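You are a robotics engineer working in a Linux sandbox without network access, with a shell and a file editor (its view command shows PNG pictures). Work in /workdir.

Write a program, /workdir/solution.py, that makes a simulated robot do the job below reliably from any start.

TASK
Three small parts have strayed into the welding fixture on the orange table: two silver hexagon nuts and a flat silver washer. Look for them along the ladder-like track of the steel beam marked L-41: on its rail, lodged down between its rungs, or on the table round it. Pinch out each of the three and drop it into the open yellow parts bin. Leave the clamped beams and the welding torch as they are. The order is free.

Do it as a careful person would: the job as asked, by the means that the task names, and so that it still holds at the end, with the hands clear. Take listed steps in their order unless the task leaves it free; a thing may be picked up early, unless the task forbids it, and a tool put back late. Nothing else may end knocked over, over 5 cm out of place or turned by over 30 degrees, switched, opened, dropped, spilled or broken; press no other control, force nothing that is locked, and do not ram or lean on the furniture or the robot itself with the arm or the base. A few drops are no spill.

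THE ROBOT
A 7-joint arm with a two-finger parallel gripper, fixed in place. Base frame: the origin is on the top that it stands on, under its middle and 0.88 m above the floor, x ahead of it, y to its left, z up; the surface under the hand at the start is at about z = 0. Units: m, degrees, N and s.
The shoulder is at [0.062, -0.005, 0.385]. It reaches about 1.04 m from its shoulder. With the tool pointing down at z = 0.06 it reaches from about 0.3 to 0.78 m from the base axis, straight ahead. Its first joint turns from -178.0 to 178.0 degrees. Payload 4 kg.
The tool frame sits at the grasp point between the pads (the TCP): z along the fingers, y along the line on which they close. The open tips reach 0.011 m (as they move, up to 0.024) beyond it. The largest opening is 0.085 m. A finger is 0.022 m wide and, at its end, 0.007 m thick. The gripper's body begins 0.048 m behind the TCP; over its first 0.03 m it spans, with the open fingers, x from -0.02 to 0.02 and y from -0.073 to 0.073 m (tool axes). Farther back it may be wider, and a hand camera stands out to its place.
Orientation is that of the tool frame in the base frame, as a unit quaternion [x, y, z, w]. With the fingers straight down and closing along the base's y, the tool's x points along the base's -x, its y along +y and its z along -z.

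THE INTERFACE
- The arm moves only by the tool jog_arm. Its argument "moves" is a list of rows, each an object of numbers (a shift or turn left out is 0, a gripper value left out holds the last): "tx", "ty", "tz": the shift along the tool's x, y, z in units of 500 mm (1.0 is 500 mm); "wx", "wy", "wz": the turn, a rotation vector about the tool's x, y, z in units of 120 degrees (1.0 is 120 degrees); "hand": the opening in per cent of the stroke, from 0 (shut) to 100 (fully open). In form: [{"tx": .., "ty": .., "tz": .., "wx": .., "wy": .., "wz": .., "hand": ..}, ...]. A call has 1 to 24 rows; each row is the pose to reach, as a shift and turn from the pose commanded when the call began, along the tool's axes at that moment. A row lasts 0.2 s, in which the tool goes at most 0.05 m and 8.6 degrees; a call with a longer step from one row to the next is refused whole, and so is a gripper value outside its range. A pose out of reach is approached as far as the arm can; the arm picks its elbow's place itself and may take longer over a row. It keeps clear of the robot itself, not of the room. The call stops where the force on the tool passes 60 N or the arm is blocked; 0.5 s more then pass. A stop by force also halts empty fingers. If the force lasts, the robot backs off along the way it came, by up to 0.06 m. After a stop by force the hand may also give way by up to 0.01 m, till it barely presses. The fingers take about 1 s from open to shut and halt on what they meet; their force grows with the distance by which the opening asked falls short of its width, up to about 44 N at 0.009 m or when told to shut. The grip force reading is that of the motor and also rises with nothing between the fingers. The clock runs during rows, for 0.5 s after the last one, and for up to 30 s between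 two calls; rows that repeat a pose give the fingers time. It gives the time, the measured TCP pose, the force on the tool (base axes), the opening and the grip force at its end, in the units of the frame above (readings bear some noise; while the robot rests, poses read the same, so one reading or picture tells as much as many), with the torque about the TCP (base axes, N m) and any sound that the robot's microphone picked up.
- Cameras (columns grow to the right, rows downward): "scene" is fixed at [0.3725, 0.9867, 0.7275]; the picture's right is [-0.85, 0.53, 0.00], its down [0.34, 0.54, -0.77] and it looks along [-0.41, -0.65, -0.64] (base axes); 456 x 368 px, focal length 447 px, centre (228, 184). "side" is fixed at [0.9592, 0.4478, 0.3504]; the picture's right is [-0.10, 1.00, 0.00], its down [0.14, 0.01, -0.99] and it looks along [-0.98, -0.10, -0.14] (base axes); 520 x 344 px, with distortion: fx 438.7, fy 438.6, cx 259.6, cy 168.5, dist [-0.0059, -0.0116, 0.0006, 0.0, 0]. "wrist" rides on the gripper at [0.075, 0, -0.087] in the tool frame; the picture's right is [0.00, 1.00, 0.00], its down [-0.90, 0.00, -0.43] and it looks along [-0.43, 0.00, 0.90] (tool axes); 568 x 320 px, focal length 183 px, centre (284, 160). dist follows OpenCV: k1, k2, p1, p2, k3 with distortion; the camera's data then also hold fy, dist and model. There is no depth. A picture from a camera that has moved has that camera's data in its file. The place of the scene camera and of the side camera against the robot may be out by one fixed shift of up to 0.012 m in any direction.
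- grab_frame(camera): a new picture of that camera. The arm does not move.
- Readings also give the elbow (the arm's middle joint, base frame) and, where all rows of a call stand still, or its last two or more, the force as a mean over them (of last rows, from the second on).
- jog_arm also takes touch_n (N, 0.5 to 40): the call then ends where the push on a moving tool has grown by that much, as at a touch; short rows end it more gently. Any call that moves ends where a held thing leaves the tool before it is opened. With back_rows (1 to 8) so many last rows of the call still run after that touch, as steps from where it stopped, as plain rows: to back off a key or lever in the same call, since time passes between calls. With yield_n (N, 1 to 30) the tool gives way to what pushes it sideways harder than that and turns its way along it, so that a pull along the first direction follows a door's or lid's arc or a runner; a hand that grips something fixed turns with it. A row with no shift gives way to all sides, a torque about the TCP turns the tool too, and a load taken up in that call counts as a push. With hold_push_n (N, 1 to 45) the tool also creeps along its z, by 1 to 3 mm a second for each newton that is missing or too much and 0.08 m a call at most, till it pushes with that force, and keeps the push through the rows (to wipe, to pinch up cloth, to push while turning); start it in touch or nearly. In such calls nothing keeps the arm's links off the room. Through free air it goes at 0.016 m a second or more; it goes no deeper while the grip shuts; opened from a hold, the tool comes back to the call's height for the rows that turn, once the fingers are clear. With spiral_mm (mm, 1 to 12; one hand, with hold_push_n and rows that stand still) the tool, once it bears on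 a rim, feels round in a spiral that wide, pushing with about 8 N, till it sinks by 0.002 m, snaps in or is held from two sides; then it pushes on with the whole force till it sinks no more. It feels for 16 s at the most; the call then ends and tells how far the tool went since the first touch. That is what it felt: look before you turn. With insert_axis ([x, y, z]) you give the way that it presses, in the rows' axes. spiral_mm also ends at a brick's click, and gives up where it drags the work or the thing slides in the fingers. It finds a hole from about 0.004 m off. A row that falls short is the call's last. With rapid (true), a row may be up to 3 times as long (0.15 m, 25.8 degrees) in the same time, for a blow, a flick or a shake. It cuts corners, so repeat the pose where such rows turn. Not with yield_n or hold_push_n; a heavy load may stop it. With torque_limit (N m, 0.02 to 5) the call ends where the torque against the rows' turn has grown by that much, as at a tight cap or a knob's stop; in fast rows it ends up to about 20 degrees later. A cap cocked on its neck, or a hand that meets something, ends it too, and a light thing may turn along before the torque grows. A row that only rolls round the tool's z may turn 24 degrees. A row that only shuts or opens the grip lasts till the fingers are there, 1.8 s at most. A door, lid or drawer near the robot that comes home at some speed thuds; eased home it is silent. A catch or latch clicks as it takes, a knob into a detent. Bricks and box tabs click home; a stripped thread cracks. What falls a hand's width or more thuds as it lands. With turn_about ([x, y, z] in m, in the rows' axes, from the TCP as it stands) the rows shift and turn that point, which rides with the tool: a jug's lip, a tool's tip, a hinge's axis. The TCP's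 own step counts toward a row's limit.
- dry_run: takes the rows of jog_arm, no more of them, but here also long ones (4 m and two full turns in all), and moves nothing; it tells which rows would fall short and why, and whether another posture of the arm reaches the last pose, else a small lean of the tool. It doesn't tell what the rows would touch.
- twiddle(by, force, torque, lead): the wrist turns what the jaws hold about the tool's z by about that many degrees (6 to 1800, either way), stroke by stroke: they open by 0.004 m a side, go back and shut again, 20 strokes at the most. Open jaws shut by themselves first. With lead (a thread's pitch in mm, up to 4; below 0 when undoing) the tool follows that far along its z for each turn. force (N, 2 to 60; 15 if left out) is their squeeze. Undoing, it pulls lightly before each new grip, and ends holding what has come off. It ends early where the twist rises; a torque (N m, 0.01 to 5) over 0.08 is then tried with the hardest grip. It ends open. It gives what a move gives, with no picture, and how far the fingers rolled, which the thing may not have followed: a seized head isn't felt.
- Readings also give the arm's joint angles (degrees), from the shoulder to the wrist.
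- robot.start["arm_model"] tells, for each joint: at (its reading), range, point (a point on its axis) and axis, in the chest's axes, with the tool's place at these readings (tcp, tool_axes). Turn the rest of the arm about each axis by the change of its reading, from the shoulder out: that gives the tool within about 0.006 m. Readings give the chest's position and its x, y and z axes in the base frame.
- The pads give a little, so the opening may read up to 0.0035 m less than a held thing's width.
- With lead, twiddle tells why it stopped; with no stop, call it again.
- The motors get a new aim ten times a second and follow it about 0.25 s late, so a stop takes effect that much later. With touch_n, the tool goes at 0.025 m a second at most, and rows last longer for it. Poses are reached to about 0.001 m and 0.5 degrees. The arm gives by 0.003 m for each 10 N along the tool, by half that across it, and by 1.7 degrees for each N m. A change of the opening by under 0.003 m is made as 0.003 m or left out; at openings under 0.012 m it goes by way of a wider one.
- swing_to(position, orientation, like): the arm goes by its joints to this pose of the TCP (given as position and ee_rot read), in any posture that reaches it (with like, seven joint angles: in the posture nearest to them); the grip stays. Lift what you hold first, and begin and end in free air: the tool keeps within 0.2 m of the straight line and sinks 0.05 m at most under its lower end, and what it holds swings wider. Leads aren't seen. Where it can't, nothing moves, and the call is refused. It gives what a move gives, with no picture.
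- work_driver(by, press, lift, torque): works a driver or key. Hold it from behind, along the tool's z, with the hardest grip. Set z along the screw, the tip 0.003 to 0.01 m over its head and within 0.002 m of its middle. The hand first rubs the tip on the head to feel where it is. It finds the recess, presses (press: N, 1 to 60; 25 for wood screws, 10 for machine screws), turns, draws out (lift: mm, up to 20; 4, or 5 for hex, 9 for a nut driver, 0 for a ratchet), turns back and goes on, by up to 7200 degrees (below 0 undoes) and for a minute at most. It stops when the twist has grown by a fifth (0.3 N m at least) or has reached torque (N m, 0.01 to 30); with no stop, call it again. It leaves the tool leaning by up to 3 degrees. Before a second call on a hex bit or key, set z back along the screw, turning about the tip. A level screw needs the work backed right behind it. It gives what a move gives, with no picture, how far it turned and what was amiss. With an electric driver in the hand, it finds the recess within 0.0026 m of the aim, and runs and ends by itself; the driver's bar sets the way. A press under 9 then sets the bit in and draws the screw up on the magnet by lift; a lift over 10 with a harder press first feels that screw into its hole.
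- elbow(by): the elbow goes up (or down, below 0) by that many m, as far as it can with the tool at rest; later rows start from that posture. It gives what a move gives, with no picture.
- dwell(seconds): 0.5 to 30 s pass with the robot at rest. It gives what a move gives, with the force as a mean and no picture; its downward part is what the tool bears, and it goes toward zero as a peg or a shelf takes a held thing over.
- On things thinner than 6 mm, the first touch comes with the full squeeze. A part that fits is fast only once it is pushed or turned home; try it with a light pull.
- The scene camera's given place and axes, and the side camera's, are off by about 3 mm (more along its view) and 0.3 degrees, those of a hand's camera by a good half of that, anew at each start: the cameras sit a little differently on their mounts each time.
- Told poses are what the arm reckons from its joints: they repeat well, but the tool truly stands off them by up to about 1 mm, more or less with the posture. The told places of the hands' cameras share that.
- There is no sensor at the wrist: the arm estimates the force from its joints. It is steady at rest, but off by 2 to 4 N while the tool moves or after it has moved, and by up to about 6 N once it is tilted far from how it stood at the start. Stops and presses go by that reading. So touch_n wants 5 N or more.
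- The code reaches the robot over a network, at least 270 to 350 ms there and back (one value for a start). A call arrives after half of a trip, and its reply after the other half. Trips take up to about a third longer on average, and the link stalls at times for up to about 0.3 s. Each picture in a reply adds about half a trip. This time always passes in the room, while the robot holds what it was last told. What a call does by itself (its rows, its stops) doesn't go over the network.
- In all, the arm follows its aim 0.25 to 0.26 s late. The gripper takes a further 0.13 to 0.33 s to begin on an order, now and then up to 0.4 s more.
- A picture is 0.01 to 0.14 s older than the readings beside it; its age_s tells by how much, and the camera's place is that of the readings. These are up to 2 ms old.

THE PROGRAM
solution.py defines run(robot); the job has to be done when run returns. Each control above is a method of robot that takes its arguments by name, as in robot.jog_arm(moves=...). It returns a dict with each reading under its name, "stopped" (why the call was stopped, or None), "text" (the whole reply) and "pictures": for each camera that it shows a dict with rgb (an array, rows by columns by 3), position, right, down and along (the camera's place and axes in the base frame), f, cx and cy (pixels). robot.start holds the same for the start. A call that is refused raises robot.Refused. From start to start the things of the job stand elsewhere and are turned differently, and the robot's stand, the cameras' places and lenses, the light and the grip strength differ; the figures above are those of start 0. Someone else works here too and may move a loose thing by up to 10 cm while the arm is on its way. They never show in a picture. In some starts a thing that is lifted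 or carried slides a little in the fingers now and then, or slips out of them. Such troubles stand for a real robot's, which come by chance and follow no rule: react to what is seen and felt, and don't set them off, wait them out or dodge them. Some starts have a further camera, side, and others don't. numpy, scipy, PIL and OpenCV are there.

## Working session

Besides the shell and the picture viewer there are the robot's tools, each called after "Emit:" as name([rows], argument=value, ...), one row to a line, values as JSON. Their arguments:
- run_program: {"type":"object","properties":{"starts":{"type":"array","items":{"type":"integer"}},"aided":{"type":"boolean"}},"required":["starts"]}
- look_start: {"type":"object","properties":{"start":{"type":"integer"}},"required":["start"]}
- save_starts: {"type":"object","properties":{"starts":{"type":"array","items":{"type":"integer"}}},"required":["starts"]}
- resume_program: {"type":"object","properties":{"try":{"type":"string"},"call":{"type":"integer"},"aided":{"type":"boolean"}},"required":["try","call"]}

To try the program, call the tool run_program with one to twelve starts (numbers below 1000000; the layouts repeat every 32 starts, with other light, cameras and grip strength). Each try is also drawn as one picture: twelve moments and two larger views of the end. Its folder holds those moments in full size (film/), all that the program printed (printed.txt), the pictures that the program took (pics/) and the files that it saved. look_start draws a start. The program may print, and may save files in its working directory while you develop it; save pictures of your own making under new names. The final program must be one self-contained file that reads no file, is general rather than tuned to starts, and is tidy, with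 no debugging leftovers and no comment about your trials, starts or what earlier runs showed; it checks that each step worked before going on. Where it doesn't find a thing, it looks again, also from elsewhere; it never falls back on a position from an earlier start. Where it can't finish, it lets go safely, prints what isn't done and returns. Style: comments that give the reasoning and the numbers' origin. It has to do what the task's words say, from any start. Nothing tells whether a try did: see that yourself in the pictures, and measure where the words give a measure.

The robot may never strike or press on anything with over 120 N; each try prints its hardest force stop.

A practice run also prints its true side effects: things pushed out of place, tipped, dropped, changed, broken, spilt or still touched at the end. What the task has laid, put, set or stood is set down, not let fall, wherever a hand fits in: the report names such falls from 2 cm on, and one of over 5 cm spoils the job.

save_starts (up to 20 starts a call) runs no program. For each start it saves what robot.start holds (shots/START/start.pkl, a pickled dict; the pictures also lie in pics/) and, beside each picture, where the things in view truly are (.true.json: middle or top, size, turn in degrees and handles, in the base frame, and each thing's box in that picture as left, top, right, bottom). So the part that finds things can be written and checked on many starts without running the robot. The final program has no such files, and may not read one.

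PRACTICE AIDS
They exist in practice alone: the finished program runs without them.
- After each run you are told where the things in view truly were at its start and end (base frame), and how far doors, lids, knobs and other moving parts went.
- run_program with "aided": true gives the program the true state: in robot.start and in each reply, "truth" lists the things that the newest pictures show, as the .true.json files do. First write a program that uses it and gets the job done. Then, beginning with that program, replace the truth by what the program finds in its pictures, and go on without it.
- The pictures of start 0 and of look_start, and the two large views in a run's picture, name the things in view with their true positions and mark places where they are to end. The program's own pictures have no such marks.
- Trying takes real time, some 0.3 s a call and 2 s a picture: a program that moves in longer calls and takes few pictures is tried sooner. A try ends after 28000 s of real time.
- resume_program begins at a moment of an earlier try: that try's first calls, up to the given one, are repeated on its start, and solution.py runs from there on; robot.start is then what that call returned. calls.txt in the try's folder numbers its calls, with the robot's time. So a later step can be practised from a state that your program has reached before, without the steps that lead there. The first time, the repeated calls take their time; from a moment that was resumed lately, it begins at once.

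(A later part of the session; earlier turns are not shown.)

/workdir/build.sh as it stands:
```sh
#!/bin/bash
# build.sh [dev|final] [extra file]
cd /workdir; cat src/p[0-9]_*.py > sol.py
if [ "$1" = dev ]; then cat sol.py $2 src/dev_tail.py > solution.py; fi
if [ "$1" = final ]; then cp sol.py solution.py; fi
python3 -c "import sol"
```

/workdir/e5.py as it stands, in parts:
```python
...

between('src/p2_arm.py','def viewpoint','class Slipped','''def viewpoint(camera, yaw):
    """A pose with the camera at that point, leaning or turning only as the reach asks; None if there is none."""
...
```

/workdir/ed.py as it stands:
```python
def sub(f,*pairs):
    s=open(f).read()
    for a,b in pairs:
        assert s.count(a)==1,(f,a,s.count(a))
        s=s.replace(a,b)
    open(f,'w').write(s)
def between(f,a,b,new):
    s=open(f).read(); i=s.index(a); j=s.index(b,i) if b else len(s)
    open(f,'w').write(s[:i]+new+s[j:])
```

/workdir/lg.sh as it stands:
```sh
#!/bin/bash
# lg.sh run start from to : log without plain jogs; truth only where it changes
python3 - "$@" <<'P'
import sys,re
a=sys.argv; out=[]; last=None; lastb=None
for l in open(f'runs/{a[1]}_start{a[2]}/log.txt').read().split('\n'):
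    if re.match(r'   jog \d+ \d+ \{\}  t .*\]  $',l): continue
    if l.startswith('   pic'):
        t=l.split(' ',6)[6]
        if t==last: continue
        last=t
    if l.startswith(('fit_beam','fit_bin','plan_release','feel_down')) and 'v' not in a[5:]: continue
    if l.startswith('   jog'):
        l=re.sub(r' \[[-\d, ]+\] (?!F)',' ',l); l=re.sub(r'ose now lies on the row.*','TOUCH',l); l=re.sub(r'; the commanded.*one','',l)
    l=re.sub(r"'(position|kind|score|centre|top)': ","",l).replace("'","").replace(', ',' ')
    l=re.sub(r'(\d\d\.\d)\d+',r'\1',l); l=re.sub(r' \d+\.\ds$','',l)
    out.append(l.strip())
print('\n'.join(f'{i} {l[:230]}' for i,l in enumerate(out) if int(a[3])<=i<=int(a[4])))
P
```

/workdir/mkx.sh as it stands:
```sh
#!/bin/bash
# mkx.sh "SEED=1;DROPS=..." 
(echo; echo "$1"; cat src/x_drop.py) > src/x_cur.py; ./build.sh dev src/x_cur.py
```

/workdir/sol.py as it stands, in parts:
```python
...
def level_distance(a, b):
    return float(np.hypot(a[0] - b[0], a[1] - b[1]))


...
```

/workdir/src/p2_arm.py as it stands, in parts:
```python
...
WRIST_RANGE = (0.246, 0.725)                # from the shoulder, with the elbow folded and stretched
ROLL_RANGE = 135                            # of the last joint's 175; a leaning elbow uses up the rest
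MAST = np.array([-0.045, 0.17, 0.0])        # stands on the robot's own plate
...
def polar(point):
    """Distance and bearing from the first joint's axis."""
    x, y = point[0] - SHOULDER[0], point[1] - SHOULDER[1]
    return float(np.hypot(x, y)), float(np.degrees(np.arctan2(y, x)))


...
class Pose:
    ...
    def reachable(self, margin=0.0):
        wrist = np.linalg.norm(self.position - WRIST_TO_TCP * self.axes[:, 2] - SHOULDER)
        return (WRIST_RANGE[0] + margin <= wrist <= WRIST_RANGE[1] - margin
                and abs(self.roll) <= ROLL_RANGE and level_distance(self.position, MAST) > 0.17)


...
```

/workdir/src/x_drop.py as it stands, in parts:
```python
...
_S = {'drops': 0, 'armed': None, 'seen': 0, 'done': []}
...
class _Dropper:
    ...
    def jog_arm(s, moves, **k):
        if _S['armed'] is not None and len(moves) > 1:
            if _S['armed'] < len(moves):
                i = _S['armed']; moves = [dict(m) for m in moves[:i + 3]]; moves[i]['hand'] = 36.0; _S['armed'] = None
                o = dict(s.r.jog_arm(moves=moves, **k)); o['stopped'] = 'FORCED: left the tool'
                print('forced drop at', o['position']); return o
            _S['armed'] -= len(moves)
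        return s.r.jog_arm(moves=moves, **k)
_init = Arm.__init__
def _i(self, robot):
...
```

Emit:
run_program(starts=[7], aided=true)

```text
start 7: the program ran to its end; ended at 27 s after 13 calls; force stops 0; side effects: none; picture: runs/016_start7/film.png
truly, at the start (base frame, m): nut middle [0.235, 0.4, 0.004], turned -90.0 degrees; parts bin middle [-0.006, 0.746, 0.063], turned -171.0 degrees; nut middle [0.202, 0.565, 0.074], turned -90.0 degrees; washer middle [0.192, 0.265, 0.071], turned -90.0 degrees; steel beam workpiece middle [0.221, 0.415, 0.045], turned -90.0 degrees; side pusher pad middle [0.307, 0.625, 0.05], slid to 0.001 (shut -0.022, open 0.003); side pusher pad middle [0.307, 0.165, 0.05], slid to 0.001 (shut -0.022, open 0.003)
truly, at the end (base frame, m): nut middle [0.235, 0.4, 0.004], turned -90.0 degrees; parts bin middle [-0.006, 0.746, 0.063], turned -171.0 degrees; nut middle [0.202, 0.565, 0.074], turned -90.0 degrees; washer middle [0.192, 0.265, 0.071], turned -90.0 degrees
truly, parts that move: side pusher pad slides from -22 (shut) to 3 (open) mm: 1 at the start, 1 to 1 on the way, 1 at the end
100 100 [106, 43, 18, 42] [-0.016, 0.279, 0.69] [0.5, 0.5, 0.8] 
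104 104 [111, 43, 20, 43] [-0.037, 0.272, 0.691] [0.5, -0.7, -1.5] 
108 108 [114, 43, 18, 42] [-0.054, 0.2669, 0.6898] [1.2, 0.1, -0.1] 
112 112 [118, 43, 17, 43] [-0.0712, 0.2571, 0.6919] [1.3, 0.2, -0.1] 
116 116 [122, 43, 16, 43] [-0.0869, 0.2479, 0.692] [0.8, -0.7, 1.3] 
120 120 [125, 43, 15, 42] [-0.1021, 0.2391, 0.691] [0.0, 0.2, 0.8] 
124 124 [129, 43, 14, 43] [-0.1149, 0.2281, 0.692] [2.0, 0.3, 0.3] 
128 128 [132, 43, 13, 42] [-0.1299, 0.216, 0.6918] [1.1, -0.3, 1.1] 
132 132 [136, 43, 12, 43] [-0.1418, 0.2029, 0.6931] [1.6, 1.5, 1.2] 
136 136 [140, 43, 11, 42] [-0.1561, 0.1898, 0.692] [0.7, 1.1, 0.3] 
140 140 [143, 43, 10, 42] [-0.1668, 0.1761, 0.692] [-0.1, 0.7, 1.0]
```

```bash
cd /workdir; cat > e7.py <<'E'
from ed import *
sub('src/p2_arm.py',("""        return (WRIST_RANGE[0] + margin <= wrist <= WRIST_RANGE[1] - margin
                and abs(self.roll) <= ROLL_RANGE and level_distance(self.position, MAST) > 0.17)
""","""        off_mast = level_distance(self.position, MAST) > 0.17 and polar(self.position)[1] < polar(MAST)[1] - 12
        in_range = WRIST_RANGE[0] + margin <= wrist <= WRIST_RANGE[1] - margin
        return off_mast and in_range and abs(self.roll) <= ROLL_RANGE
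"""))
sub('src/x_drop.py',("        return s.r.jog_arm(moves=moves, **k)\n","        o = s.r.jog_arm(moves=moves, **k)\n        if 'left the' in (o['stopped'] or ''): _S['armed'] = None\n        return o\n"),
("print('forced drop at', o['position']); ",""))
E
python3 e7.py; ./mkx.sh "SEED=2;DROPS=3;CHANCE=0.7;WASHER_TOO=False;ROWS=(1,9)"
```

```text
(no output)
```

Emit:
run_program(starts=[0,4,7,8,12,19,20,21,23,24], aided=true)

```text
start 0: the program ran to its end; ended at 510 s after 248 calls; force stops 0; side effects: none; picture: runs/017_start0/film.png
truly, at the start (base frame, m): nut middle [0.235, 0.45, 0.004], turned -90.0 degrees; parts bin middle [-0.009, 0.538, 0.063], turned -178.0 degrees; nut middle [0.202, 0.615, 0.074], turned -90.0 degrees; washer middle [0.192, 0.315, 0.071], turned -90.0 degrees; side pusher pad middle [0.307, 0.215, 0.05], slid to 0.001 (shut -0.022, open 0.003)
truly, at the end (base frame, m): nut middle [-0.009, 0.577, 0.008], turned -135.0 degrees; parts bin middle [-0.009, 0.538, 0.063], turned -178.0 degrees; nut middle [0.011, 0.535, 0.008], turned -90.0 degrees; washer middle [-0.012, 0.535, 0.005], turned -80.0 degrees; side pusher pad middle [0.307, 0.215, 0.05], slid to 0.001 (shut -0.022, open 0.003); welding torch trigger middle [0.38, 0.075, 0.017], slid to -0.0 (shut 0.0, open 0.004); welding torch middle [0.369, 0.037, 0.016], turned -50.0 degrees; steel beam workpiece middle [0.222, 0.465, 0.045], turned -90.0 degrees; welding torch nozzle middle [0.334, -0.103, 0.016], turned -50.0 degrees
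truly, parts that move: side pusher pad slides from -22 (shut) to 3 (open) mm: 1 at the start, 1 to 1 on the way, 1 at the end; toggle clamp arm turns from -3 (shut) to 78 (open) degrees: -0.1 at the start, -0.1 to -0.1 on the way, -0.1 at the end; clamp piston rod slides from -4 (shut) to 50 (open) mm: -0.1 at the start, -0.1 to -0.1 on the way, -0.1 at the end; welding torch trigger slides from 0 (shut) to 4 (open) mm: -0 at the start, -0 to -0 on the way, -0 at the end; side pusher valve lever turns from -50 (shut) to 50 (open) degrees: 50 at the start, 50 to 50 on the way, 50 at the end
The jaws found no washer.
The nut slipped out of the fingers.
Not seen done: the bin shows 2 of the 3 parts; 3 were let go in it.

start 4: the program ran to its end; ended at 674 s after 288 calls; force stops 0; side effects: none; picture: runs/017_start4/film.png
truly, at the start (base frame, m): nut middle [0.235, 0.4, 0.004], turned -90.0 degrees; parts bin middle [0.052, 0.641, 0.063], turned 169.0 degrees; nut middle [0.202, 0.565, 0.074], turned -90.0 degrees; washer middle [0.192, 0.265, 0.071], turned -90.0 degrees; steel beam workpiece middle [0.222, 0.415, 0.045], turned -90.0 degrees
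truly, at the end (base frame, m): nut middle [0.003, 0.675, 0.012], turned -109.0 degrees; parts bin middle [0.057, 0.635, 0.063], turned 165.0 degrees; nut middle [0.067, 0.673, 0.008], turned -104.0 degrees; washer middle [0.06, 0.632, 0.005], turned -104.0 degrees; side pusher pad middle [0.307, 0.625, 0.05], slid to 0.001 (shut -0.022, open 0.003); steel beam workpiece middle [0.222, 0.415, 0.045], turned -90.0 degrees; toggle clamp arm middle [0.131, 0.995, 0.133], turned to -0.1 degrees (shut -3.0, open 78.0); clamp piston rod middle [0.04, 0.995, 0.088], slid to -0.0001 (shut -0.004, open 0.05)
truly, parts that move: side pusher pad slides from -22 (shut) to 3 (open) mm: 1 at the start, 1 to 1 on the way, 1 at the end; toggle clamp arm turns from -3 (shut) to 78 (open) degrees: -0.1 at the start, -0.1 to -0.1 on the way, -0.1 at the end; clamp piston rod slides from -4 (shut) to 50 (open) mm: -0.1 at the start, -0.1 to -0.1 on the way, -0.1 at the end; side pusher valve lever turns from -50 (shut) to 50 (open) degrees: 50 at the start, 50 to 50 on the way, 50 at the end
The nut slipped out of the fingers.
The nut slipped out of the fingers.
Drawing the nut into the open.
Drawing the nut into the open.
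Drawing the nut into the open.
The nut slipped out of the fingers.
Drawing the nut into the open.
Drawing the nut into the open.
Drawing the nut into the open.
Drawing the nut into the open.
Drawing the nut into the open.
Drawing the nut into the open.
Drawing the nut into the open.
Done: both nuts and the washer lie in the bin.

start 7: the program ran to its end; ended at 286 s after 161 calls; force stops 0; side effects: none; picture: runs/017_start7/film.png
truly, at the start (base frame, m): nut middle [0.235, 0.4, 0.004], turned -90.0 degrees; parts bin middle [-0.006, 0.746, 0.063], turned -171.0 degrees; nut middle [0.202, 0.565, 0.074], turned -90.0 degrees; washer middle [0.192, 0.265, 0.071], turned -90.0 degrees; steel beam workpiece middle [0.221, 0.415, 0.045], turned -90.0 degrees; side pusher pad middle [0.307, 0.625, 0.05], slid to 0.001 (shut -0.022, open 0.003); side pusher pad middle [0.307, 0.165, 0.05], slid to 0.001 (shut -0.022, open 0.003)
truly, at the end (base frame, m): nut middle [0.005, 0.799, 0.008], turned -152.0 degrees; parts bin middle [-0.006, 0.746, 0.063], turned -171.0 degrees; nut middle [0.035, 0.734, 0.008], turned 67.0 degrees; washer middle [-0.009, 0.766, 0.005], turned -81.0 degrees; steel beam workpiece middle [0.221, 0.415, 0.045], turned -90.0 degrees; side pusher pad middle [0.307, 0.625, 0.05], slid to 0.001 (shut -0.022, open 0.003); side pusher pad middle [0.307, 0.165, 0.05], slid to 0.001 (shut -0.022, open 0.003); steel beam workpiece middle [0.571, 0.415, 0.045], turned -90.0 degrees
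truly, parts that move: side pusher pad slides from -22 (shut) to 3 (open) mm: 1 at the start, 1 to 1 on the way, 1 at the end; clamp piston rod slides from -4 (shut) to 50 (open) mm: -0.1 at the start, -0.1 to -0.1 on the way, -0.1 at the end; toggle clamp arm turns from -3 (shut) to 78 (open) degrees: -0.1 at the start, -0.1 to -0.1 on the way, -0.1 at the end; welding torch trigger slides from 0 (shut) to 4 (open) mm: -0 at the start, -0 to -0 on the way, -0 at the end; side pusher valve lever turns from -50 (shut) to 50 (open) degrees: 50 at the start, 50 to 50 on the way, 50 at the end
The jaws found no washer.
The nut slipped out of the fingers.
The nut slipped out of the fingers.
The nut slipped out of the fingers.
Done: both nuts and the washer lie in the bin.

start 8: the program ran to its end; ended at 149 s after 77 calls; force stops 0; side effects: none; picture: runs/017_start8/film.png
truly, at the start (base frame, m): nut middle [0.235, 0.4, 0.004], turned -90.0 degrees; parts bin middle [0.013, 0.706, 0.063], turned -140.0 degrees; nut middle [0.202, 0.565, 0.074], turned -90.0 degrees; washer middle [0.192, 0.265, 0.071], turned -90.0 degrees; steel beam workpiece middle [0.221, 0.415, 0.045], turned -90.0 degrees; side pusher pad middle [0.307, 0.165, 0.05], slid to 0.001 (shut -0.022, open 0.003); side pusher pad middle [0.307, 0.625, 0.05], slid to 0.001 (shut -0.022, open 0.003)
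truly, at the end (base frame, m): nut middle [-0.025, 0.742, 0.012], turned 6.0 degrees; parts bin middle [0.013, 0.706, 0.063], turned -140.0 degrees; nut middle [-0.057, 0.704, 0.008], turned 112.0 degrees; washer middle [0.015, 0.706, 0.005], turned -51.0 degrees; clamp piston rod middle [0.04, 0.995, 0.088], slid to -0.0001 (shut -0.004, open 0.05); toggle clamp arm middle [0.131, 0.995, 0.133], turned to -0.1 degrees (shut -3.0, open 78.0); side pusher pad middle [0.307, 0.625, 0.05], slid to 0.001 (shut -0.022, open 0.003); steel beam workpiece middle [0.221, 0.415, 0.045], turned -90.0 degrees
truly, parts that move: side pusher pad slides from -22 (shut) to 3 (open) mm: 1 at the start, 1 to 1 on the way, 1 at the end; clamp piston rod slides from -4 (shut) to 50 (open) mm: -0.1 at the start, -0.1 to -0.1 on the way, -0.1 at the end; toggle clamp arm turns from -3 (shut) to 78 (open) degrees: -0.1 at the start, -0.1 to -0.1 on the way, -0.1 at the end
The nut slipped out of the fingers.
Done: both nuts and the washer lie in the bin.

start 12: the program ran to its end; ended at 376 s after 190 calls; force stops 0; side effects: none; picture: runs/017_start12/film.png
truly, at the start (base frame, m): nut middle [0.235, 0.4, 0.004], turned -90.0 degrees; parts bin middle [0.001, 0.765, 0.063], turned 138.0 degrees; nut middle [0.202, 0.565, 0.074], turned -90.0 degrees; washer middle [0.192, 0.265, 0.071], turned -90.0 degrees; side pusher pad middle [0.307, 0.165, 0.05], slid to 0.001 (shut -0.022, open 0.003); steel beam workpiece middle [0.572, 0.415, 0.045], turned -90.0 degrees; side pusher pad middle [0.657, 0.165, 0.05], slid to 0.001 (shut -0.022, open 0.003)
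truly, at the end (base frame, m): nut middle [0.238, 0.465, 0.004], turned -18.0 degrees; parts bin middle [0.001, 0.765, 0.063], turned 138.0 degrees; nut middle [-0.009, 0.837, 0.008], turned 13.0 degrees; washer middle [0.009, 0.756, 0.005], turned 48.0 degrees; steel beam workpiece middle [0.222, 0.415, 0.045], turned -90.0 degrees; side pusher pad middle [0.307, 0.625, 0.05], slid to 0.001 (shut -0.022, open 0.003); side pusher pad middle [0.307, 0.165, 0.05], slid to 0.001 (shut -0.022, open 0.003); steel beam workpiece middle [0.572, 0.415, 0.045], turned -90.0 degrees
truly, parts that move: side pusher pad slides from -22 (shut) to 3 (open) mm: 1 at the start, 1 to 1 on the way, 1 at the end; toggle clamp arm turns from -3 (shut) to 78 (open) degrees: -0.1 at the start, -0.1 to -0.1 on the way, -0.1 at the end; clamp piston rod slides from -4 (shut) to 50 (open) mm: -0.1 at the start, -0.1 to -0.1 on the way, -0.1 at the end; side pusher valve lever turns from -50 (shut) to 50 (open) degrees: 50 at the start, 50 to 50 on the way, 50 at the end
The nut slipped out of the fingers.
The nut slipped out of the fingers.
The nut slipped out of the fingers.
The nut no longer shows where it was.
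Drawing the nut into the open.
The hand met something on its way down to the nut.
Not seen done: the bin shows 2 of the 3 parts; 2 were let go in it.

start 19: the program ran to its end; ended at 159 s after 83 calls; force stops 0; side effects: none; picture: runs/017_start19/film.png
truly, at the start (base frame, m): nut middle [0.235, 0.4, 0.004], turned -90.0 degrees; parts bin middle [0.004, 0.55, 0.063], turned -66.0 degrees; nut middle [0.202, 0.565, 0.074], turned -90.0 degrees; washer middle [0.192, 0.265, 0.071], turned -90.0 degrees; steel beam workpiece middle [0.221, 0.415, 0.045], turned -90.0 degrees; side pusher pad middle [0.307, 0.165, 0.05], slid to 0.001 (shut -0.022, open 0.003); side pusher pad middle [0.307, 0.625, 0.05], slid to 0.001 (shut -0.022, open 0.003)
truly, at the end (base frame, m): nut middle [-0.104, 0.561, 0.012], turned 1.0 degrees; parts bin middle [0.004, 0.55, 0.063], turned -66.0 degrees; nut middle [-0.033, 0.536, 0.008], turned 24.0 degrees; washer middle [0.002, 0.551, 0.005], turned 23.0 degrees; steel beam workpiece middle [0.221, 0.415, 0.045], turned -90.0 degrees; side pusher pad middle [0.307, 0.625, 0.05], slid to 0.001 (shut -0.022, open 0.003)
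truly, parts that move: side pusher pad slides from -22 (shut) to 3 (open) mm: 1 at the start, 1 to 1 on the way, 1 at the end; toggle clamp arm turns from -3 (shut) to 78 (open) degrees: -0.1 at the start, -0.1 to -0.1 on the way, -0.1 at the end; clamp piston rod slides from -4 (shut) to 50 (open) mm: -0.1 at the start, -0.1 to -0.1 on the way, -0.1 at the end; side pusher valve lever turns from -50 (shut) to 50 (open) degrees: 50 at the start, 50 to 50 on the way, 50 at the end
Done: both nuts and the washer lie in the bin.

start 20: the program ran to its end; ended at 256 s after 144 calls; force stops 0; side effects: none; picture: runs/017_start20/film.png
truly, at the start (base frame, m): nut middle [0.235, 0.45, 0.004], turned -90.0 degrees; parts bin middle [0.025, 0.492, 0.063], turned 19.0 degrees; nut middle [0.202, 0.615, 0.074], turned -90.0 degrees; washer middle [0.192, 0.315, 0.071], turned -90.0 degrees; steel beam workpiece middle [0.222, 0.465, 0.045], turned -90.0 degrees
truly, at the end (base frame, m): nut middle [0.1, 0.428, 0.012], turned -33.0 degrees; parts bin middle [0.025, 0.492, 0.063], turned 19.0 degrees; nut middle [0.065, 0.454, 0.008], turned -93.0 degrees; washer middle [0.022, 0.492, 0.005], turned -71.0 degrees; steel beam workpiece middle [0.222, 0.465, 0.045], turned -90.0 degrees
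truly, parts that move: side pusher pad slides from -22 (shut) to 3 (open) mm: 1 at the start, 1 to 1 on the way, 1 at the end; toggle clamp arm turns from -3 (shut) to 78 (open) degrees: -0.1 at the start, -0.1 to -0.1 on the way, -0.1 at the end; clamp piston rod slides from -4 (shut) to 50 (open) mm: -0.1 at the start, -0.1 to -0.1 on the way, -0.1 at the end
The jaws found no washer.
The nut slipped out of the fingers.
The nut slipped out of the fingers.
The nut slipped out of the fingers.
The jaws found no nut.
Done: both nuts and the washer lie in the bin.

start 21: the program ran to its end; ended at 232 s after 127 calls; force stops 0; side effects: none; picture: runs/017_start21/film.png
truly, at the start (base frame, m): nut middle [0.235, 0.4, 0.004], turned -90.0 degrees; parts bin middle [-0.002, 0.518, 0.063], turned -118.0 degrees; nut middle [0.202, 0.565, 0.074], turned -90.0 degrees; washer middle [0.192, 0.265, 0.071], turned -90.0 degrees; steel beam workpiece middle [0.222, 0.415, 0.045], turned -90.0 degrees; side pusher pad middle [0.307, 0.625, 0.05], slid to 0.001 (shut -0.022, open 0.003)
truly, at the end (base frame, m): nut middle [0.231, 0.473, 0.004], turned -101.0 degrees; parts bin middle [-0.002, 0.518, 0.063], turned -118.0 degrees; nut middle [-0.036, 0.541, 0.012], turned 4.0 degrees; washer middle [-0.003, 0.52, 0.005], turned -28.0 degrees; steel beam workpiece middle [0.222, 0.415, 0.045], turned -90.0 degrees; side pusher pad middle [0.307, 0.625, 0.05], slid to 0.001 (shut -0.022, open 0.003); steel beam workpiece middle [0.572, 0.415, 0.045], turned -90.0 degrees
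truly, parts that move: side pusher pad slides from -22 (shut) to 3 (open) mm: 1 at the start, 1 to 1 on the way, 1 at the end; toggle clamp arm turns from -3 (shut) to 78 (open) degrees: -0.1 at the start, -0.1 to -0.1 on the way, -0.1 at the end; clamp piston rod slides from -4 (shut) to 50 (open) mm: -0.1 at the start, -0.1 to -0.1 on the way, -0.1 at the end; side pusher valve lever turns from -50 (shut) to 50 (open) degrees: 50 at the start, 50 to 50 on the way, 50 at the end
The nut slipped out of the fingers.
Not seen done: the bin shows 2 of the 3 parts; 2 were let go in it.

start 23: the program ran to its end; ended at 569 s after 270 calls; force stops 0; side effects: none; picture: runs/017_start23/film.png
truly, at the start (base frame, m): nut middle [0.235, 0.4, 0.004], turned -90.0 degrees; parts bin middle [-0.019, 0.766, 0.063], turned 179.0 degrees; nut middle [0.202, 0.565, 0.074], turned -90.0 degrees; washer middle [0.192, 0.265, 0.071], turned -90.0 degrees
truly, at the end (base frame, m): nut middle [-0.023, 0.795, 0.01], turned 98.0 degrees; parts bin middle [-0.019, 0.766, 0.063], turned 179.0 degrees; nut middle [-0.011, 0.781, 0.008], turned 90.0 degrees; washer middle [-0.037, 0.789, 0.005], turned 90.0 degrees; side pusher pad middle [0.307, 0.165, 0.05], slid to 0.001 (shut -0.022, open 0.003); steel beam workpiece middle [0.222, 0.415, 0.045], turned -90.0 degrees; welding torch trigger middle [0.38, 0.025, 0.017], slid to -0.0 (shut 0.0, open 0.004); welding torch middle [0.369, -0.013, 0.016], turned -50.0 degrees; steel beam workpiece middle [0.572, 0.415, 0.045], turned -90.0 degrees; welding torch nozzle middle [0.334, -0.153, 0.016], turned -50.0 degrees; side pusher pad middle [0.307, 0.625, 0.05], slid to 0.001 (shut -0.022,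 open 0.003)
truly, parts that move: side pusher pad slides from -22 (shut) to 3 (open) mm: 1 at the start, 1 to 1 on the way, 1 at the end; clamp piston rod slides from -4 (shut) to 50 (open) mm: -0.1 at the start, -0.1 to -0.1 on the way, -0.1 at the end; toggle clamp arm turns from -3 (shut) to 78 (open) degrees: -0.1 at the start, -0.1 to -0.1 on the way, -0.1 at the end; welding torch trigger slides from 0 (shut) to 4 (open) mm: -0 at the start, -0 to -0 on the way, -0 at the end; side pusher valve lever turns from -50 (shut) to 50 (open) degrees: 50 at the start, 50 to 50 on the way, 50 at the end
The jaws found no nut.
The nut slipped out of the fingers.
The nut slipped out of the fingers.
The nut slipped out of the fingers.
The nut no longer shows where it was.
Not seen done: the bin shows 1 of the 3 parts; 3 were let go in it.

start 24: the program ran to its end; ended at 299 s after 138 calls; force stops 0; side effects: none; picture: runs/017_start24/film.png
truly, at the start (base frame, m): nut middle [0.4, -0.235, 0.004], turned 180.0 degrees; parts bin middle [0.725, 0.035, 0.063], turned -81.0 degrees; nut middle [0.565, -0.202, 0.074], turned 180.0 degrees; washer middle [0.265, -0.192, 0.071], turned 180.0 degrees
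truly, at the end (base frame, m): nut middle [0.561, -0.257, 0.024], turned 51.0 degrees; parts bin middle [0.725, 0.035, 0.063], turned -81.0 degrees; nut middle [0.681, 0.078, 0.008], turned 83.0 degrees; washer middle [0.726, 0.034, 0.005], turned -170.0 degrees; side pusher pad middle [0.625, -0.307, 0.05], slid to 0.001 (shut -0.022, open 0.003); steel beam workpiece middle [0.415, -0.222, 0.045], turned 180.0 degrees; clamp piston rod middle [0.995, -0.04, 0.088], slid to -0.0001 (shut -0.004, open 0.05); steel beam workpiece middle [0.415, -0.572, 0.045], turned 180.0 degrees
truly, parts that move: toggle clamp arm turns from -3 (shut) to 78 (open) degrees: -0.1 at the start, -0.1 to -0.1 on the way, -0.1 at the end; side pusher pad slides from -22 (shut) to 3 (open) mm: 1 at the start, 1 to 1 on the way, 1 at the end; clamp piston rod slides from -4 (shut) to 50 (open) mm: -0.1 at the start, -0.1 to -0.1 on the way, -0.1 at the end; welding torch trigger slides from 0 (shut) to 4 (open) mm: -0 at the start, -0 to -0 on the way, -0 at the end; side pusher valve lever turns from -50 (shut) to 50 (open) degrees: 50 at the start, 50 to 50 on the way, 50 at the end
The nut slipped out of the fingers.
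The nut slipped out of the fingers.
The nut slipped out of the fingers.
The hand has no room at the nut.
The hand has no room at the nut.
The hand has no room at the nut.
Not seen done: the bin shows 2 of the 3 parts; 1 were let go in it.
```

```bash
cd /workdir; ./lg.sh 017 24 0 200 | grep -B5 "plan_drag" | head -14 | cut -c1-180; echo; ./lg.sh 017 4 0 300 | grep -E "pic|plan_drag|plan_grasp \{|touch_n: (5|20)|measure" | sed -e 's/(was.*//' | sed -n '14,80p' | cut -c1-150
```

```text
64 sightings []
65 sightings [{nut [0.5617 -0.2573 0.008] 193.1}]
66 measure [{nut [0.5614 -0.2572 0.0251] 185.0} [-0.0001 -0.0001] [. . .]]
67 find_rungs [-0.0134 0.1126]
68 plan_grasp None
69 plan_drag None
--
74 sightings []
75 sightings [{nut [0.5617 -0.2568 0.008] 198.2}]
76 measure [{nut [0.5614 -0.2572 0.0237] 187.9} [0.0001 0.0001] [. . .]]
77 find_rungs [-0.0135 0.1125]
78 plan_grasp None
79 plan_drag None
--

34 pic 60 #20 [(nut [0.235 0.4 0.004] 0) (par [0.052 0.641 0.063] 0) (nut [0.059 0.68 0.115] 0) 
38 pic 66 #21 [(nut [0.235 0.4 0.004] 0) (par [0.052 0.641 0.063] 0) (nut [0.059 0.68 0.008] 0) 
41 measure [{nut [0.2351 0.3997 0.0063] 188.9} [0.0 -0.0001] [. . .]]
43 plan_grasp {[0.2351 0.3977 0.0239] yaw: -0.25 lean: [0.0 -0.0 0.0]}
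47 jog 79 11 {touch_n: 5}  t 157.3 [0.2355 0.3975 0.0237] F [0.4 0.5 2.4] 0.0277 0.1 TOUCH
49 pick True
50 pic 84 #26 [(nut [0.186 0.488 0.074] 0) (par [0.052 0.641 0.063] 0) (nut [0.059 0.68 0.008] 0) 
53 measure [{nut [0.1859 0.4878 0.0769] 135.5} [0.0 -0.0] [. . .]]
54 plan_grasp {[0.1859 0.4878 0.0939] yaw: -0.25 lean: [0.0 -0.0 0.0]}
58 jog 97 11 {touch_n: 5}  t 193.1 [0.1857 0.4882 0.0939] F [0.5 0.9 2.1] 0.0277 0.1 TOUCH
60 pick True
62 pic 102 #31 [(nut [0.142 0.557 0.004] 180) (par [0.052 0.641 0.063] 0) (nut [0.059 0.68 0.008] 0) 
65 measure [{nut [0.1418 0.5569 0.0069] 185.5} [-0.0 -0.0] [. . .]]
67 plan_drag [{[0.1379 0.5427 0.0327] yaw: 4.75 lean: [2.0845 35.2 0.0]} [-0.0132 -0.0482 0.0]]
71 jog 114 14 {touch_n: 5}  t 242.6 [0.1379 0.5433 0.03] F [0.7 0.3 2.6] 0.0 30.6 TOUCH
72 jog 116 13 {touch_n: 20}  t 247.0 [0.125 0.4931 0.0257] F [1.2 1.3 0.3] 0.0 30.5
74 pic 119 #35 []
76 measure [{nut [0.1425 0.5536 0.007] 190.7} [0.0 -0.0] [. . .]]
78 plan_drag [{[0.1384 0.5423 0.0327] yaw: 184.7 lean: [2.0845 35.2 0.0]} [-0.0002 -0.035 0.0]]
82 jog 129 14 {touch_n: 5}  t 289.9 [0.1385 0.5428 0.0302] F [0.6 0.2 2.1] 0.0 30.5 TOUCH
83 jog 131 9 {touch_n: 20}  t 293.5 [0.137 0.5269 0.0301] F [1.4 1.6 0.2] 0.0 31.4 TOUCH
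86 measure [{nut [0.1409 0.5407 0.0068] 177.0} [-0.0 0.0] [. . .]]
88 plan_drag [{[0.1402 0.5328 0.0319] yaw: -5.25 lean: [3.2026 34.8 0.0]} [-0.0002 -0.05 0.0]]
92 jog 144 14 {touch_n: 5}  t 328.4 [0.1406 0.5329 0.0302] F [1.5 0.0 2.8] 0.0 30.7 TOUCH
93 jog 146 13 {touch_n: 20}  t 332.8 [0.1393 0.4833 0.0304] F [1.2 2.9 5.9] 0.0 30.7
95 pic 149 #41 [(nut [0.141 0.499 0.004] 180) (par [0.052 0.641 0.063] 0) (nut [0.059 0.68 0.008] 0) 
97 measure [{nut [0.1411 0.4987 0.0071] 203.9} [-0.0 0.0] [. . .]]
98 plan_grasp {[0.139 0.4945 0.028] yaw: -0.25 lean: [5.0436 9.9781 0.0]}
102 jog 159 12 {touch_n: 5}  t 356.6 [0.1388 0.4944 0.0273] F [0.3 0.4 -0.2] 0.0269 0.0 TOUCH
104 pick True
105 pic 164 #45 [(nut [0.115 0.521 0.004] 180) (par [0.052 0.641 0.063] 0) (nut [0.059 0.68 0.008] 0) 
108 measure [{nut [0.1148 0.5206 0.0085] 158.9} [0.0 0.0] [. . .]]
110 plan_drag [{[0.127 0.5195 0.0343] yaw: -5.25 lean: [-14.9 1.3725 0.0]} [-0.0002 -0.05 0.0]]
114 jog 176 14 {touch_n: 5}  t 398.2 [0.1272 0.5197 0.033] F [1.7 0.2 3.1] 0.0 30.3 TOUCH
115 jog 178 13 {touch_n: 20}  t 402.6 [0.1264 0.469 0.0292] F [1.0 1.1 0.3] 0.0 30.4
117 pic 181 #49 [(nut [0.115 0.521 0.004] 180) (par [0.055 0.637 0.063] 0) (nut [0.064 0.675 0.008] 0) 
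119 measure [{nut [0.1147 0.5207 0.0076] 154.2} [0.0 0.0] [. . .]]
121 plan_drag [{[0.1269 0.5195 0.0343] yaw: 174.7 lean: [-14.9 1.3725 0.0]} [-0.0002 -0.05 0.0]]
125 jog 191 13 {touch_n: 5}  t 434.8 [0.1273 0.5199 0.0317] F [1.6 0.0 1.9] 0.0 27.6 TOUCH
126 jog 193 13 {touch_n: 20}  t 439.2 [0.1266 0.4689 0.0276] F [1.6 1.3 -0.2] 0.0 30.9
128 pic 197 #52 [(nut [0.11 0.51 0.004] 180) (par [0.055 0.637 0.063] 0) (nut [0.064 0.675 0.008] 0) 
130 measure [{nut [0.1098 0.5097 0.0079] 168.0} [-0.0 0.0002] [. . .]]
132 plan_drag [{[0.1159 0.499 0.0343] yaw: 119.7 lean: [-7.4432 13.0 0.0]} [-0.0002 -0.05 0.0]]
136 jog 206 14 {touch_n: 5}  t 474.3 [0.1153 0.4998 0.0373] F [0.7 -1.0 1.3] 0.0 30.9 TOUCH
137 jog 208 13 {touch_n: 20}  t 478.8 [0.1143 0.4497 0.036] F [-2.8 4.9 4.4] 0.0 30.1
140 measure [{nut [0.1098 0.5099 0.008] 153.9} [-0.0 -0.0] [. . .]]
142 plan_drag [{[0.1159 0.4993 0.0343] yaw: 119.7 lean: [-7.4432 13.0 0.0]} [-0.0002 -0.05 0.0]]
146 jog 220 13 {touch_n: 5}  t 509.6 [0.115 0.4998 0.0375] F [0.0 0.3 1.6] 0.0 30.6 TOUCH
147 jog 222 13 {touch_n: 20}  t 514.0 [0.1149 0.4512 0.0365] F [-2.4 3.9 3.1] 0.0 30.7
150 measure [{nut [0.11 0.51 0.0086] 150.7} [-0.0 -0.0002] [. . .]]
152 plan_drag [{[0.1186 0.5013 0.0343] yaw: 314.7 lean: [-10.5 10.6 0.0]} [-0.0002 -0.05 0.0]]
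156 jog 234 14 {touch_n: 5}  t 544.4 [0.1179 0.5013 0.038] F [0.0 1.2 1.4] 0.0 30.6 TOUCH
157 jog 236 13 {touch_n: 20}  t 548.8 [0.1171 0.4549 0.0368] F [-4.8 5.7 4.8] 0.0 30.5
160 measure [{nut [0.1101 0.5096 0.0092] 122.5} [0.0 0.0] [. . .]]
162 plan_drag [{[0.1219 0.5064 0.0343] yaw: 344.7 lean: [-14.4 3.9455 0.0]} [-0.0002 -0.05 0.0]]
166 jog 248 14 {touch_n: 5}  t 576.3 [0.1219 0.5068 0.0332] F [0.5 0.4 1.5] 0.0 30.0 TOUCH
167 jog 250 13 {touch_n: 20}  t 580.7 [0.1218 0.455 0.0296] F [0.5 1.4 0.3] 0.0 30.5
169 pic 253 #64 [(nut [0.11 0.51 0.004] 180) (par [0.057 0.635 0.063] 0) (nut [0.067 0.673 0.008] 0) 
171 measure [{nut [0.1098 0.5094 0.0069] 164.8} [-0.0 0.0001] [. . .]]
173 plan_drag [{[0.1219 0.5059 0.0349] yaw: 149.7 lean: [-9.4311 13.6 0.0]} [-0.0002 -0.05 0.0]]
177 jog 262 13 {touch_n: 5}  t 613.7 [0.1223 0.506 0.0315] F [1.4 1.2 2.1] 0.0 30.2 TOUCH
178 jog 264 13 {touch_n: 20}  t 618.1 [0.1214 0.4552 0.0278] F [0.8 1.6 -0.5] 0.0 30.9
180 pic 267 #67 [(nut [0.103 0.491 0.004] 180) (par [0.057 0.635 0.063] 0) (nut [0.067 0.673 0.008] 0) 
182 measure [{nut [0.1025 0.4909 0.0092] 150.0} [-0.0 -0.0] [. . .]]
183 plan_grasp {[0.0996 0.4801 0.0263] yaw: 74.7 lean: [5.2606 19.2 0.0]}
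187 jog 277 11 {touch_n: 5}  t 650.1 [0.0991 0.4805 0.0263] F [0.5 0.0 0.7] 0.0269 0.1 TOUCH
189 pick True
```

```bash
cd /workdir && ls && wc -l src/* && cat build.sh && cat src/p0_head.py
```

```text
build.sh
data.py
e1.py
e2.py
e3.py
e4.py
e5.py
e6.py
e7.py
e_beam.py
e_bin.py
e_ring.py
ed.py
geo.py
lg.sh
lib0.py
lives.py
mkx.sh
mont.py
my
pics
rec.py
runs
shots
sm.py
sol.py
solution.py
src
start0
summ.py
t1.py
t2.py
t3.py
t4.py
t5.py
t6.py
t7.py
t8.py
t9.py
   38 src/dev_tail.py
   72 src/p0_head.py
  275 src/p1_see.py
  157 src/p2_arm.py
  167 src/p3_plan.py
  366 src/p4_job.py
   33 src/x_cur.py
   31 src/x_drop.py
   42 src/x_hold.py
    8 src/x_mast.py
 1189 total
#!/bin/bash
# build.sh [dev|final] [extra file]
cd /workdir; cat src/p[0-9]_*.py > sol.py
if [ "$1" = dev ]; then cat sol.py $2 src/dev_tail.py > solution.py; fi
if [ "$1" = final ]; then cp sol.py solution.py; fi
python3 -c "import sol"
"""Pick two nuts and a washer out of the welding fixture and drop them into the yellow bin."""
from dataclasses import dataclass, field, replace

import cv2
import numpy as np
from scipy import ndimage
from scipy.spatial.transform import Rotation

# ---------------------------------------------------------------------------------------------
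# The things. Lengths in m, angles in degrees, heights above the table (z = 0).
# ---------------------------------------------------------------------------------------------

# The beam's section, from the bin's side: a wide rail, the gap with the rungs, a thin strip.
RAIL, GAP, STRIP, RUNG, BEAM_TOP = 0.050, 0.060, 0.010, 0.030, 0.070

# The bin. One short wall, the front, is lower than the other three.
BIN_LENGTH, BIN_WIDTH, BIN_TOP, BIN_FRONT_TOP, BIN_FLOOR = 0.235, 0.150, 0.125, 0.068, 0.004


@dataclass(frozen=True)
class Kind:
    name: str
    hole: float       # radius of the hole
    inner: float      # the top face is whole out to this radius ...
    outer: float      # ... and nothing of the part lies beyond this one
    height: float
    opening: float    # of the jaws on the way down: about 4 mm of play a side
    contrast: float   # the least score, in grey levels, at which it counts as seen


# M10 nut: 16 mm across the flats, 18.5 mm across the corners. M12 washer: 24 x 13 x 2.5 mm.
# From above both score 60 to 200, and nothing else on the fixture over 25.
NUT = Kind('nut', 0.0043, 0.0080, 0.0093, 0.008, 0.027, 45)
WASHER = Kind('washer', 0.0065, 0.0120, 0.0120, 0.0025, 0.032, 45)
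# A nut on its side shows no hole, only one bright flat of 9 x 8 mm. Welds look like that up to 55.
TUMBLED = Kind('nut', 0.0, 0.0046, 0.0070, 0.016, 0.029, 65)
WANTED = (NUT, NUT, WASHER)


def heading(angle):
    """The level unit vector that points at this angle."""
    return np.array([np.cos(np.radians(angle)), np.sin(np.radians(angle)), 0.0])


def wrap(angle):
    return (angle + 180.0) % 360.0 - 180.0


def at_height(point, z):
    return np.array([point[0], point[1], z])


def level_distance(a, b):
    return float(np.hypot(a[0] - b[0], a[1] - b[1]))


def span(half, step):
    """Evenly spaced values from -half to half, with 0 in the middle."""
    count = int(round(half / step))
    return np.arange(-count, count + 1) * step


def grid(origin, angle, ahead, left):
    """Level points round the origin: rows go ahead at this angle, columns go to the left of it."""
    return (np.asarray(origin, float) + ahead[:, None, None] * heading(angle)
            + left[None, :, None] * heading(angle + 90))


def peak(scores):
    """The index of the highest score; unseen places (NaN) never win."""
    return np.unravel_index(np.argmax(np.nan_to_num(scores, nan=-np.inf)), scores.shape)
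```

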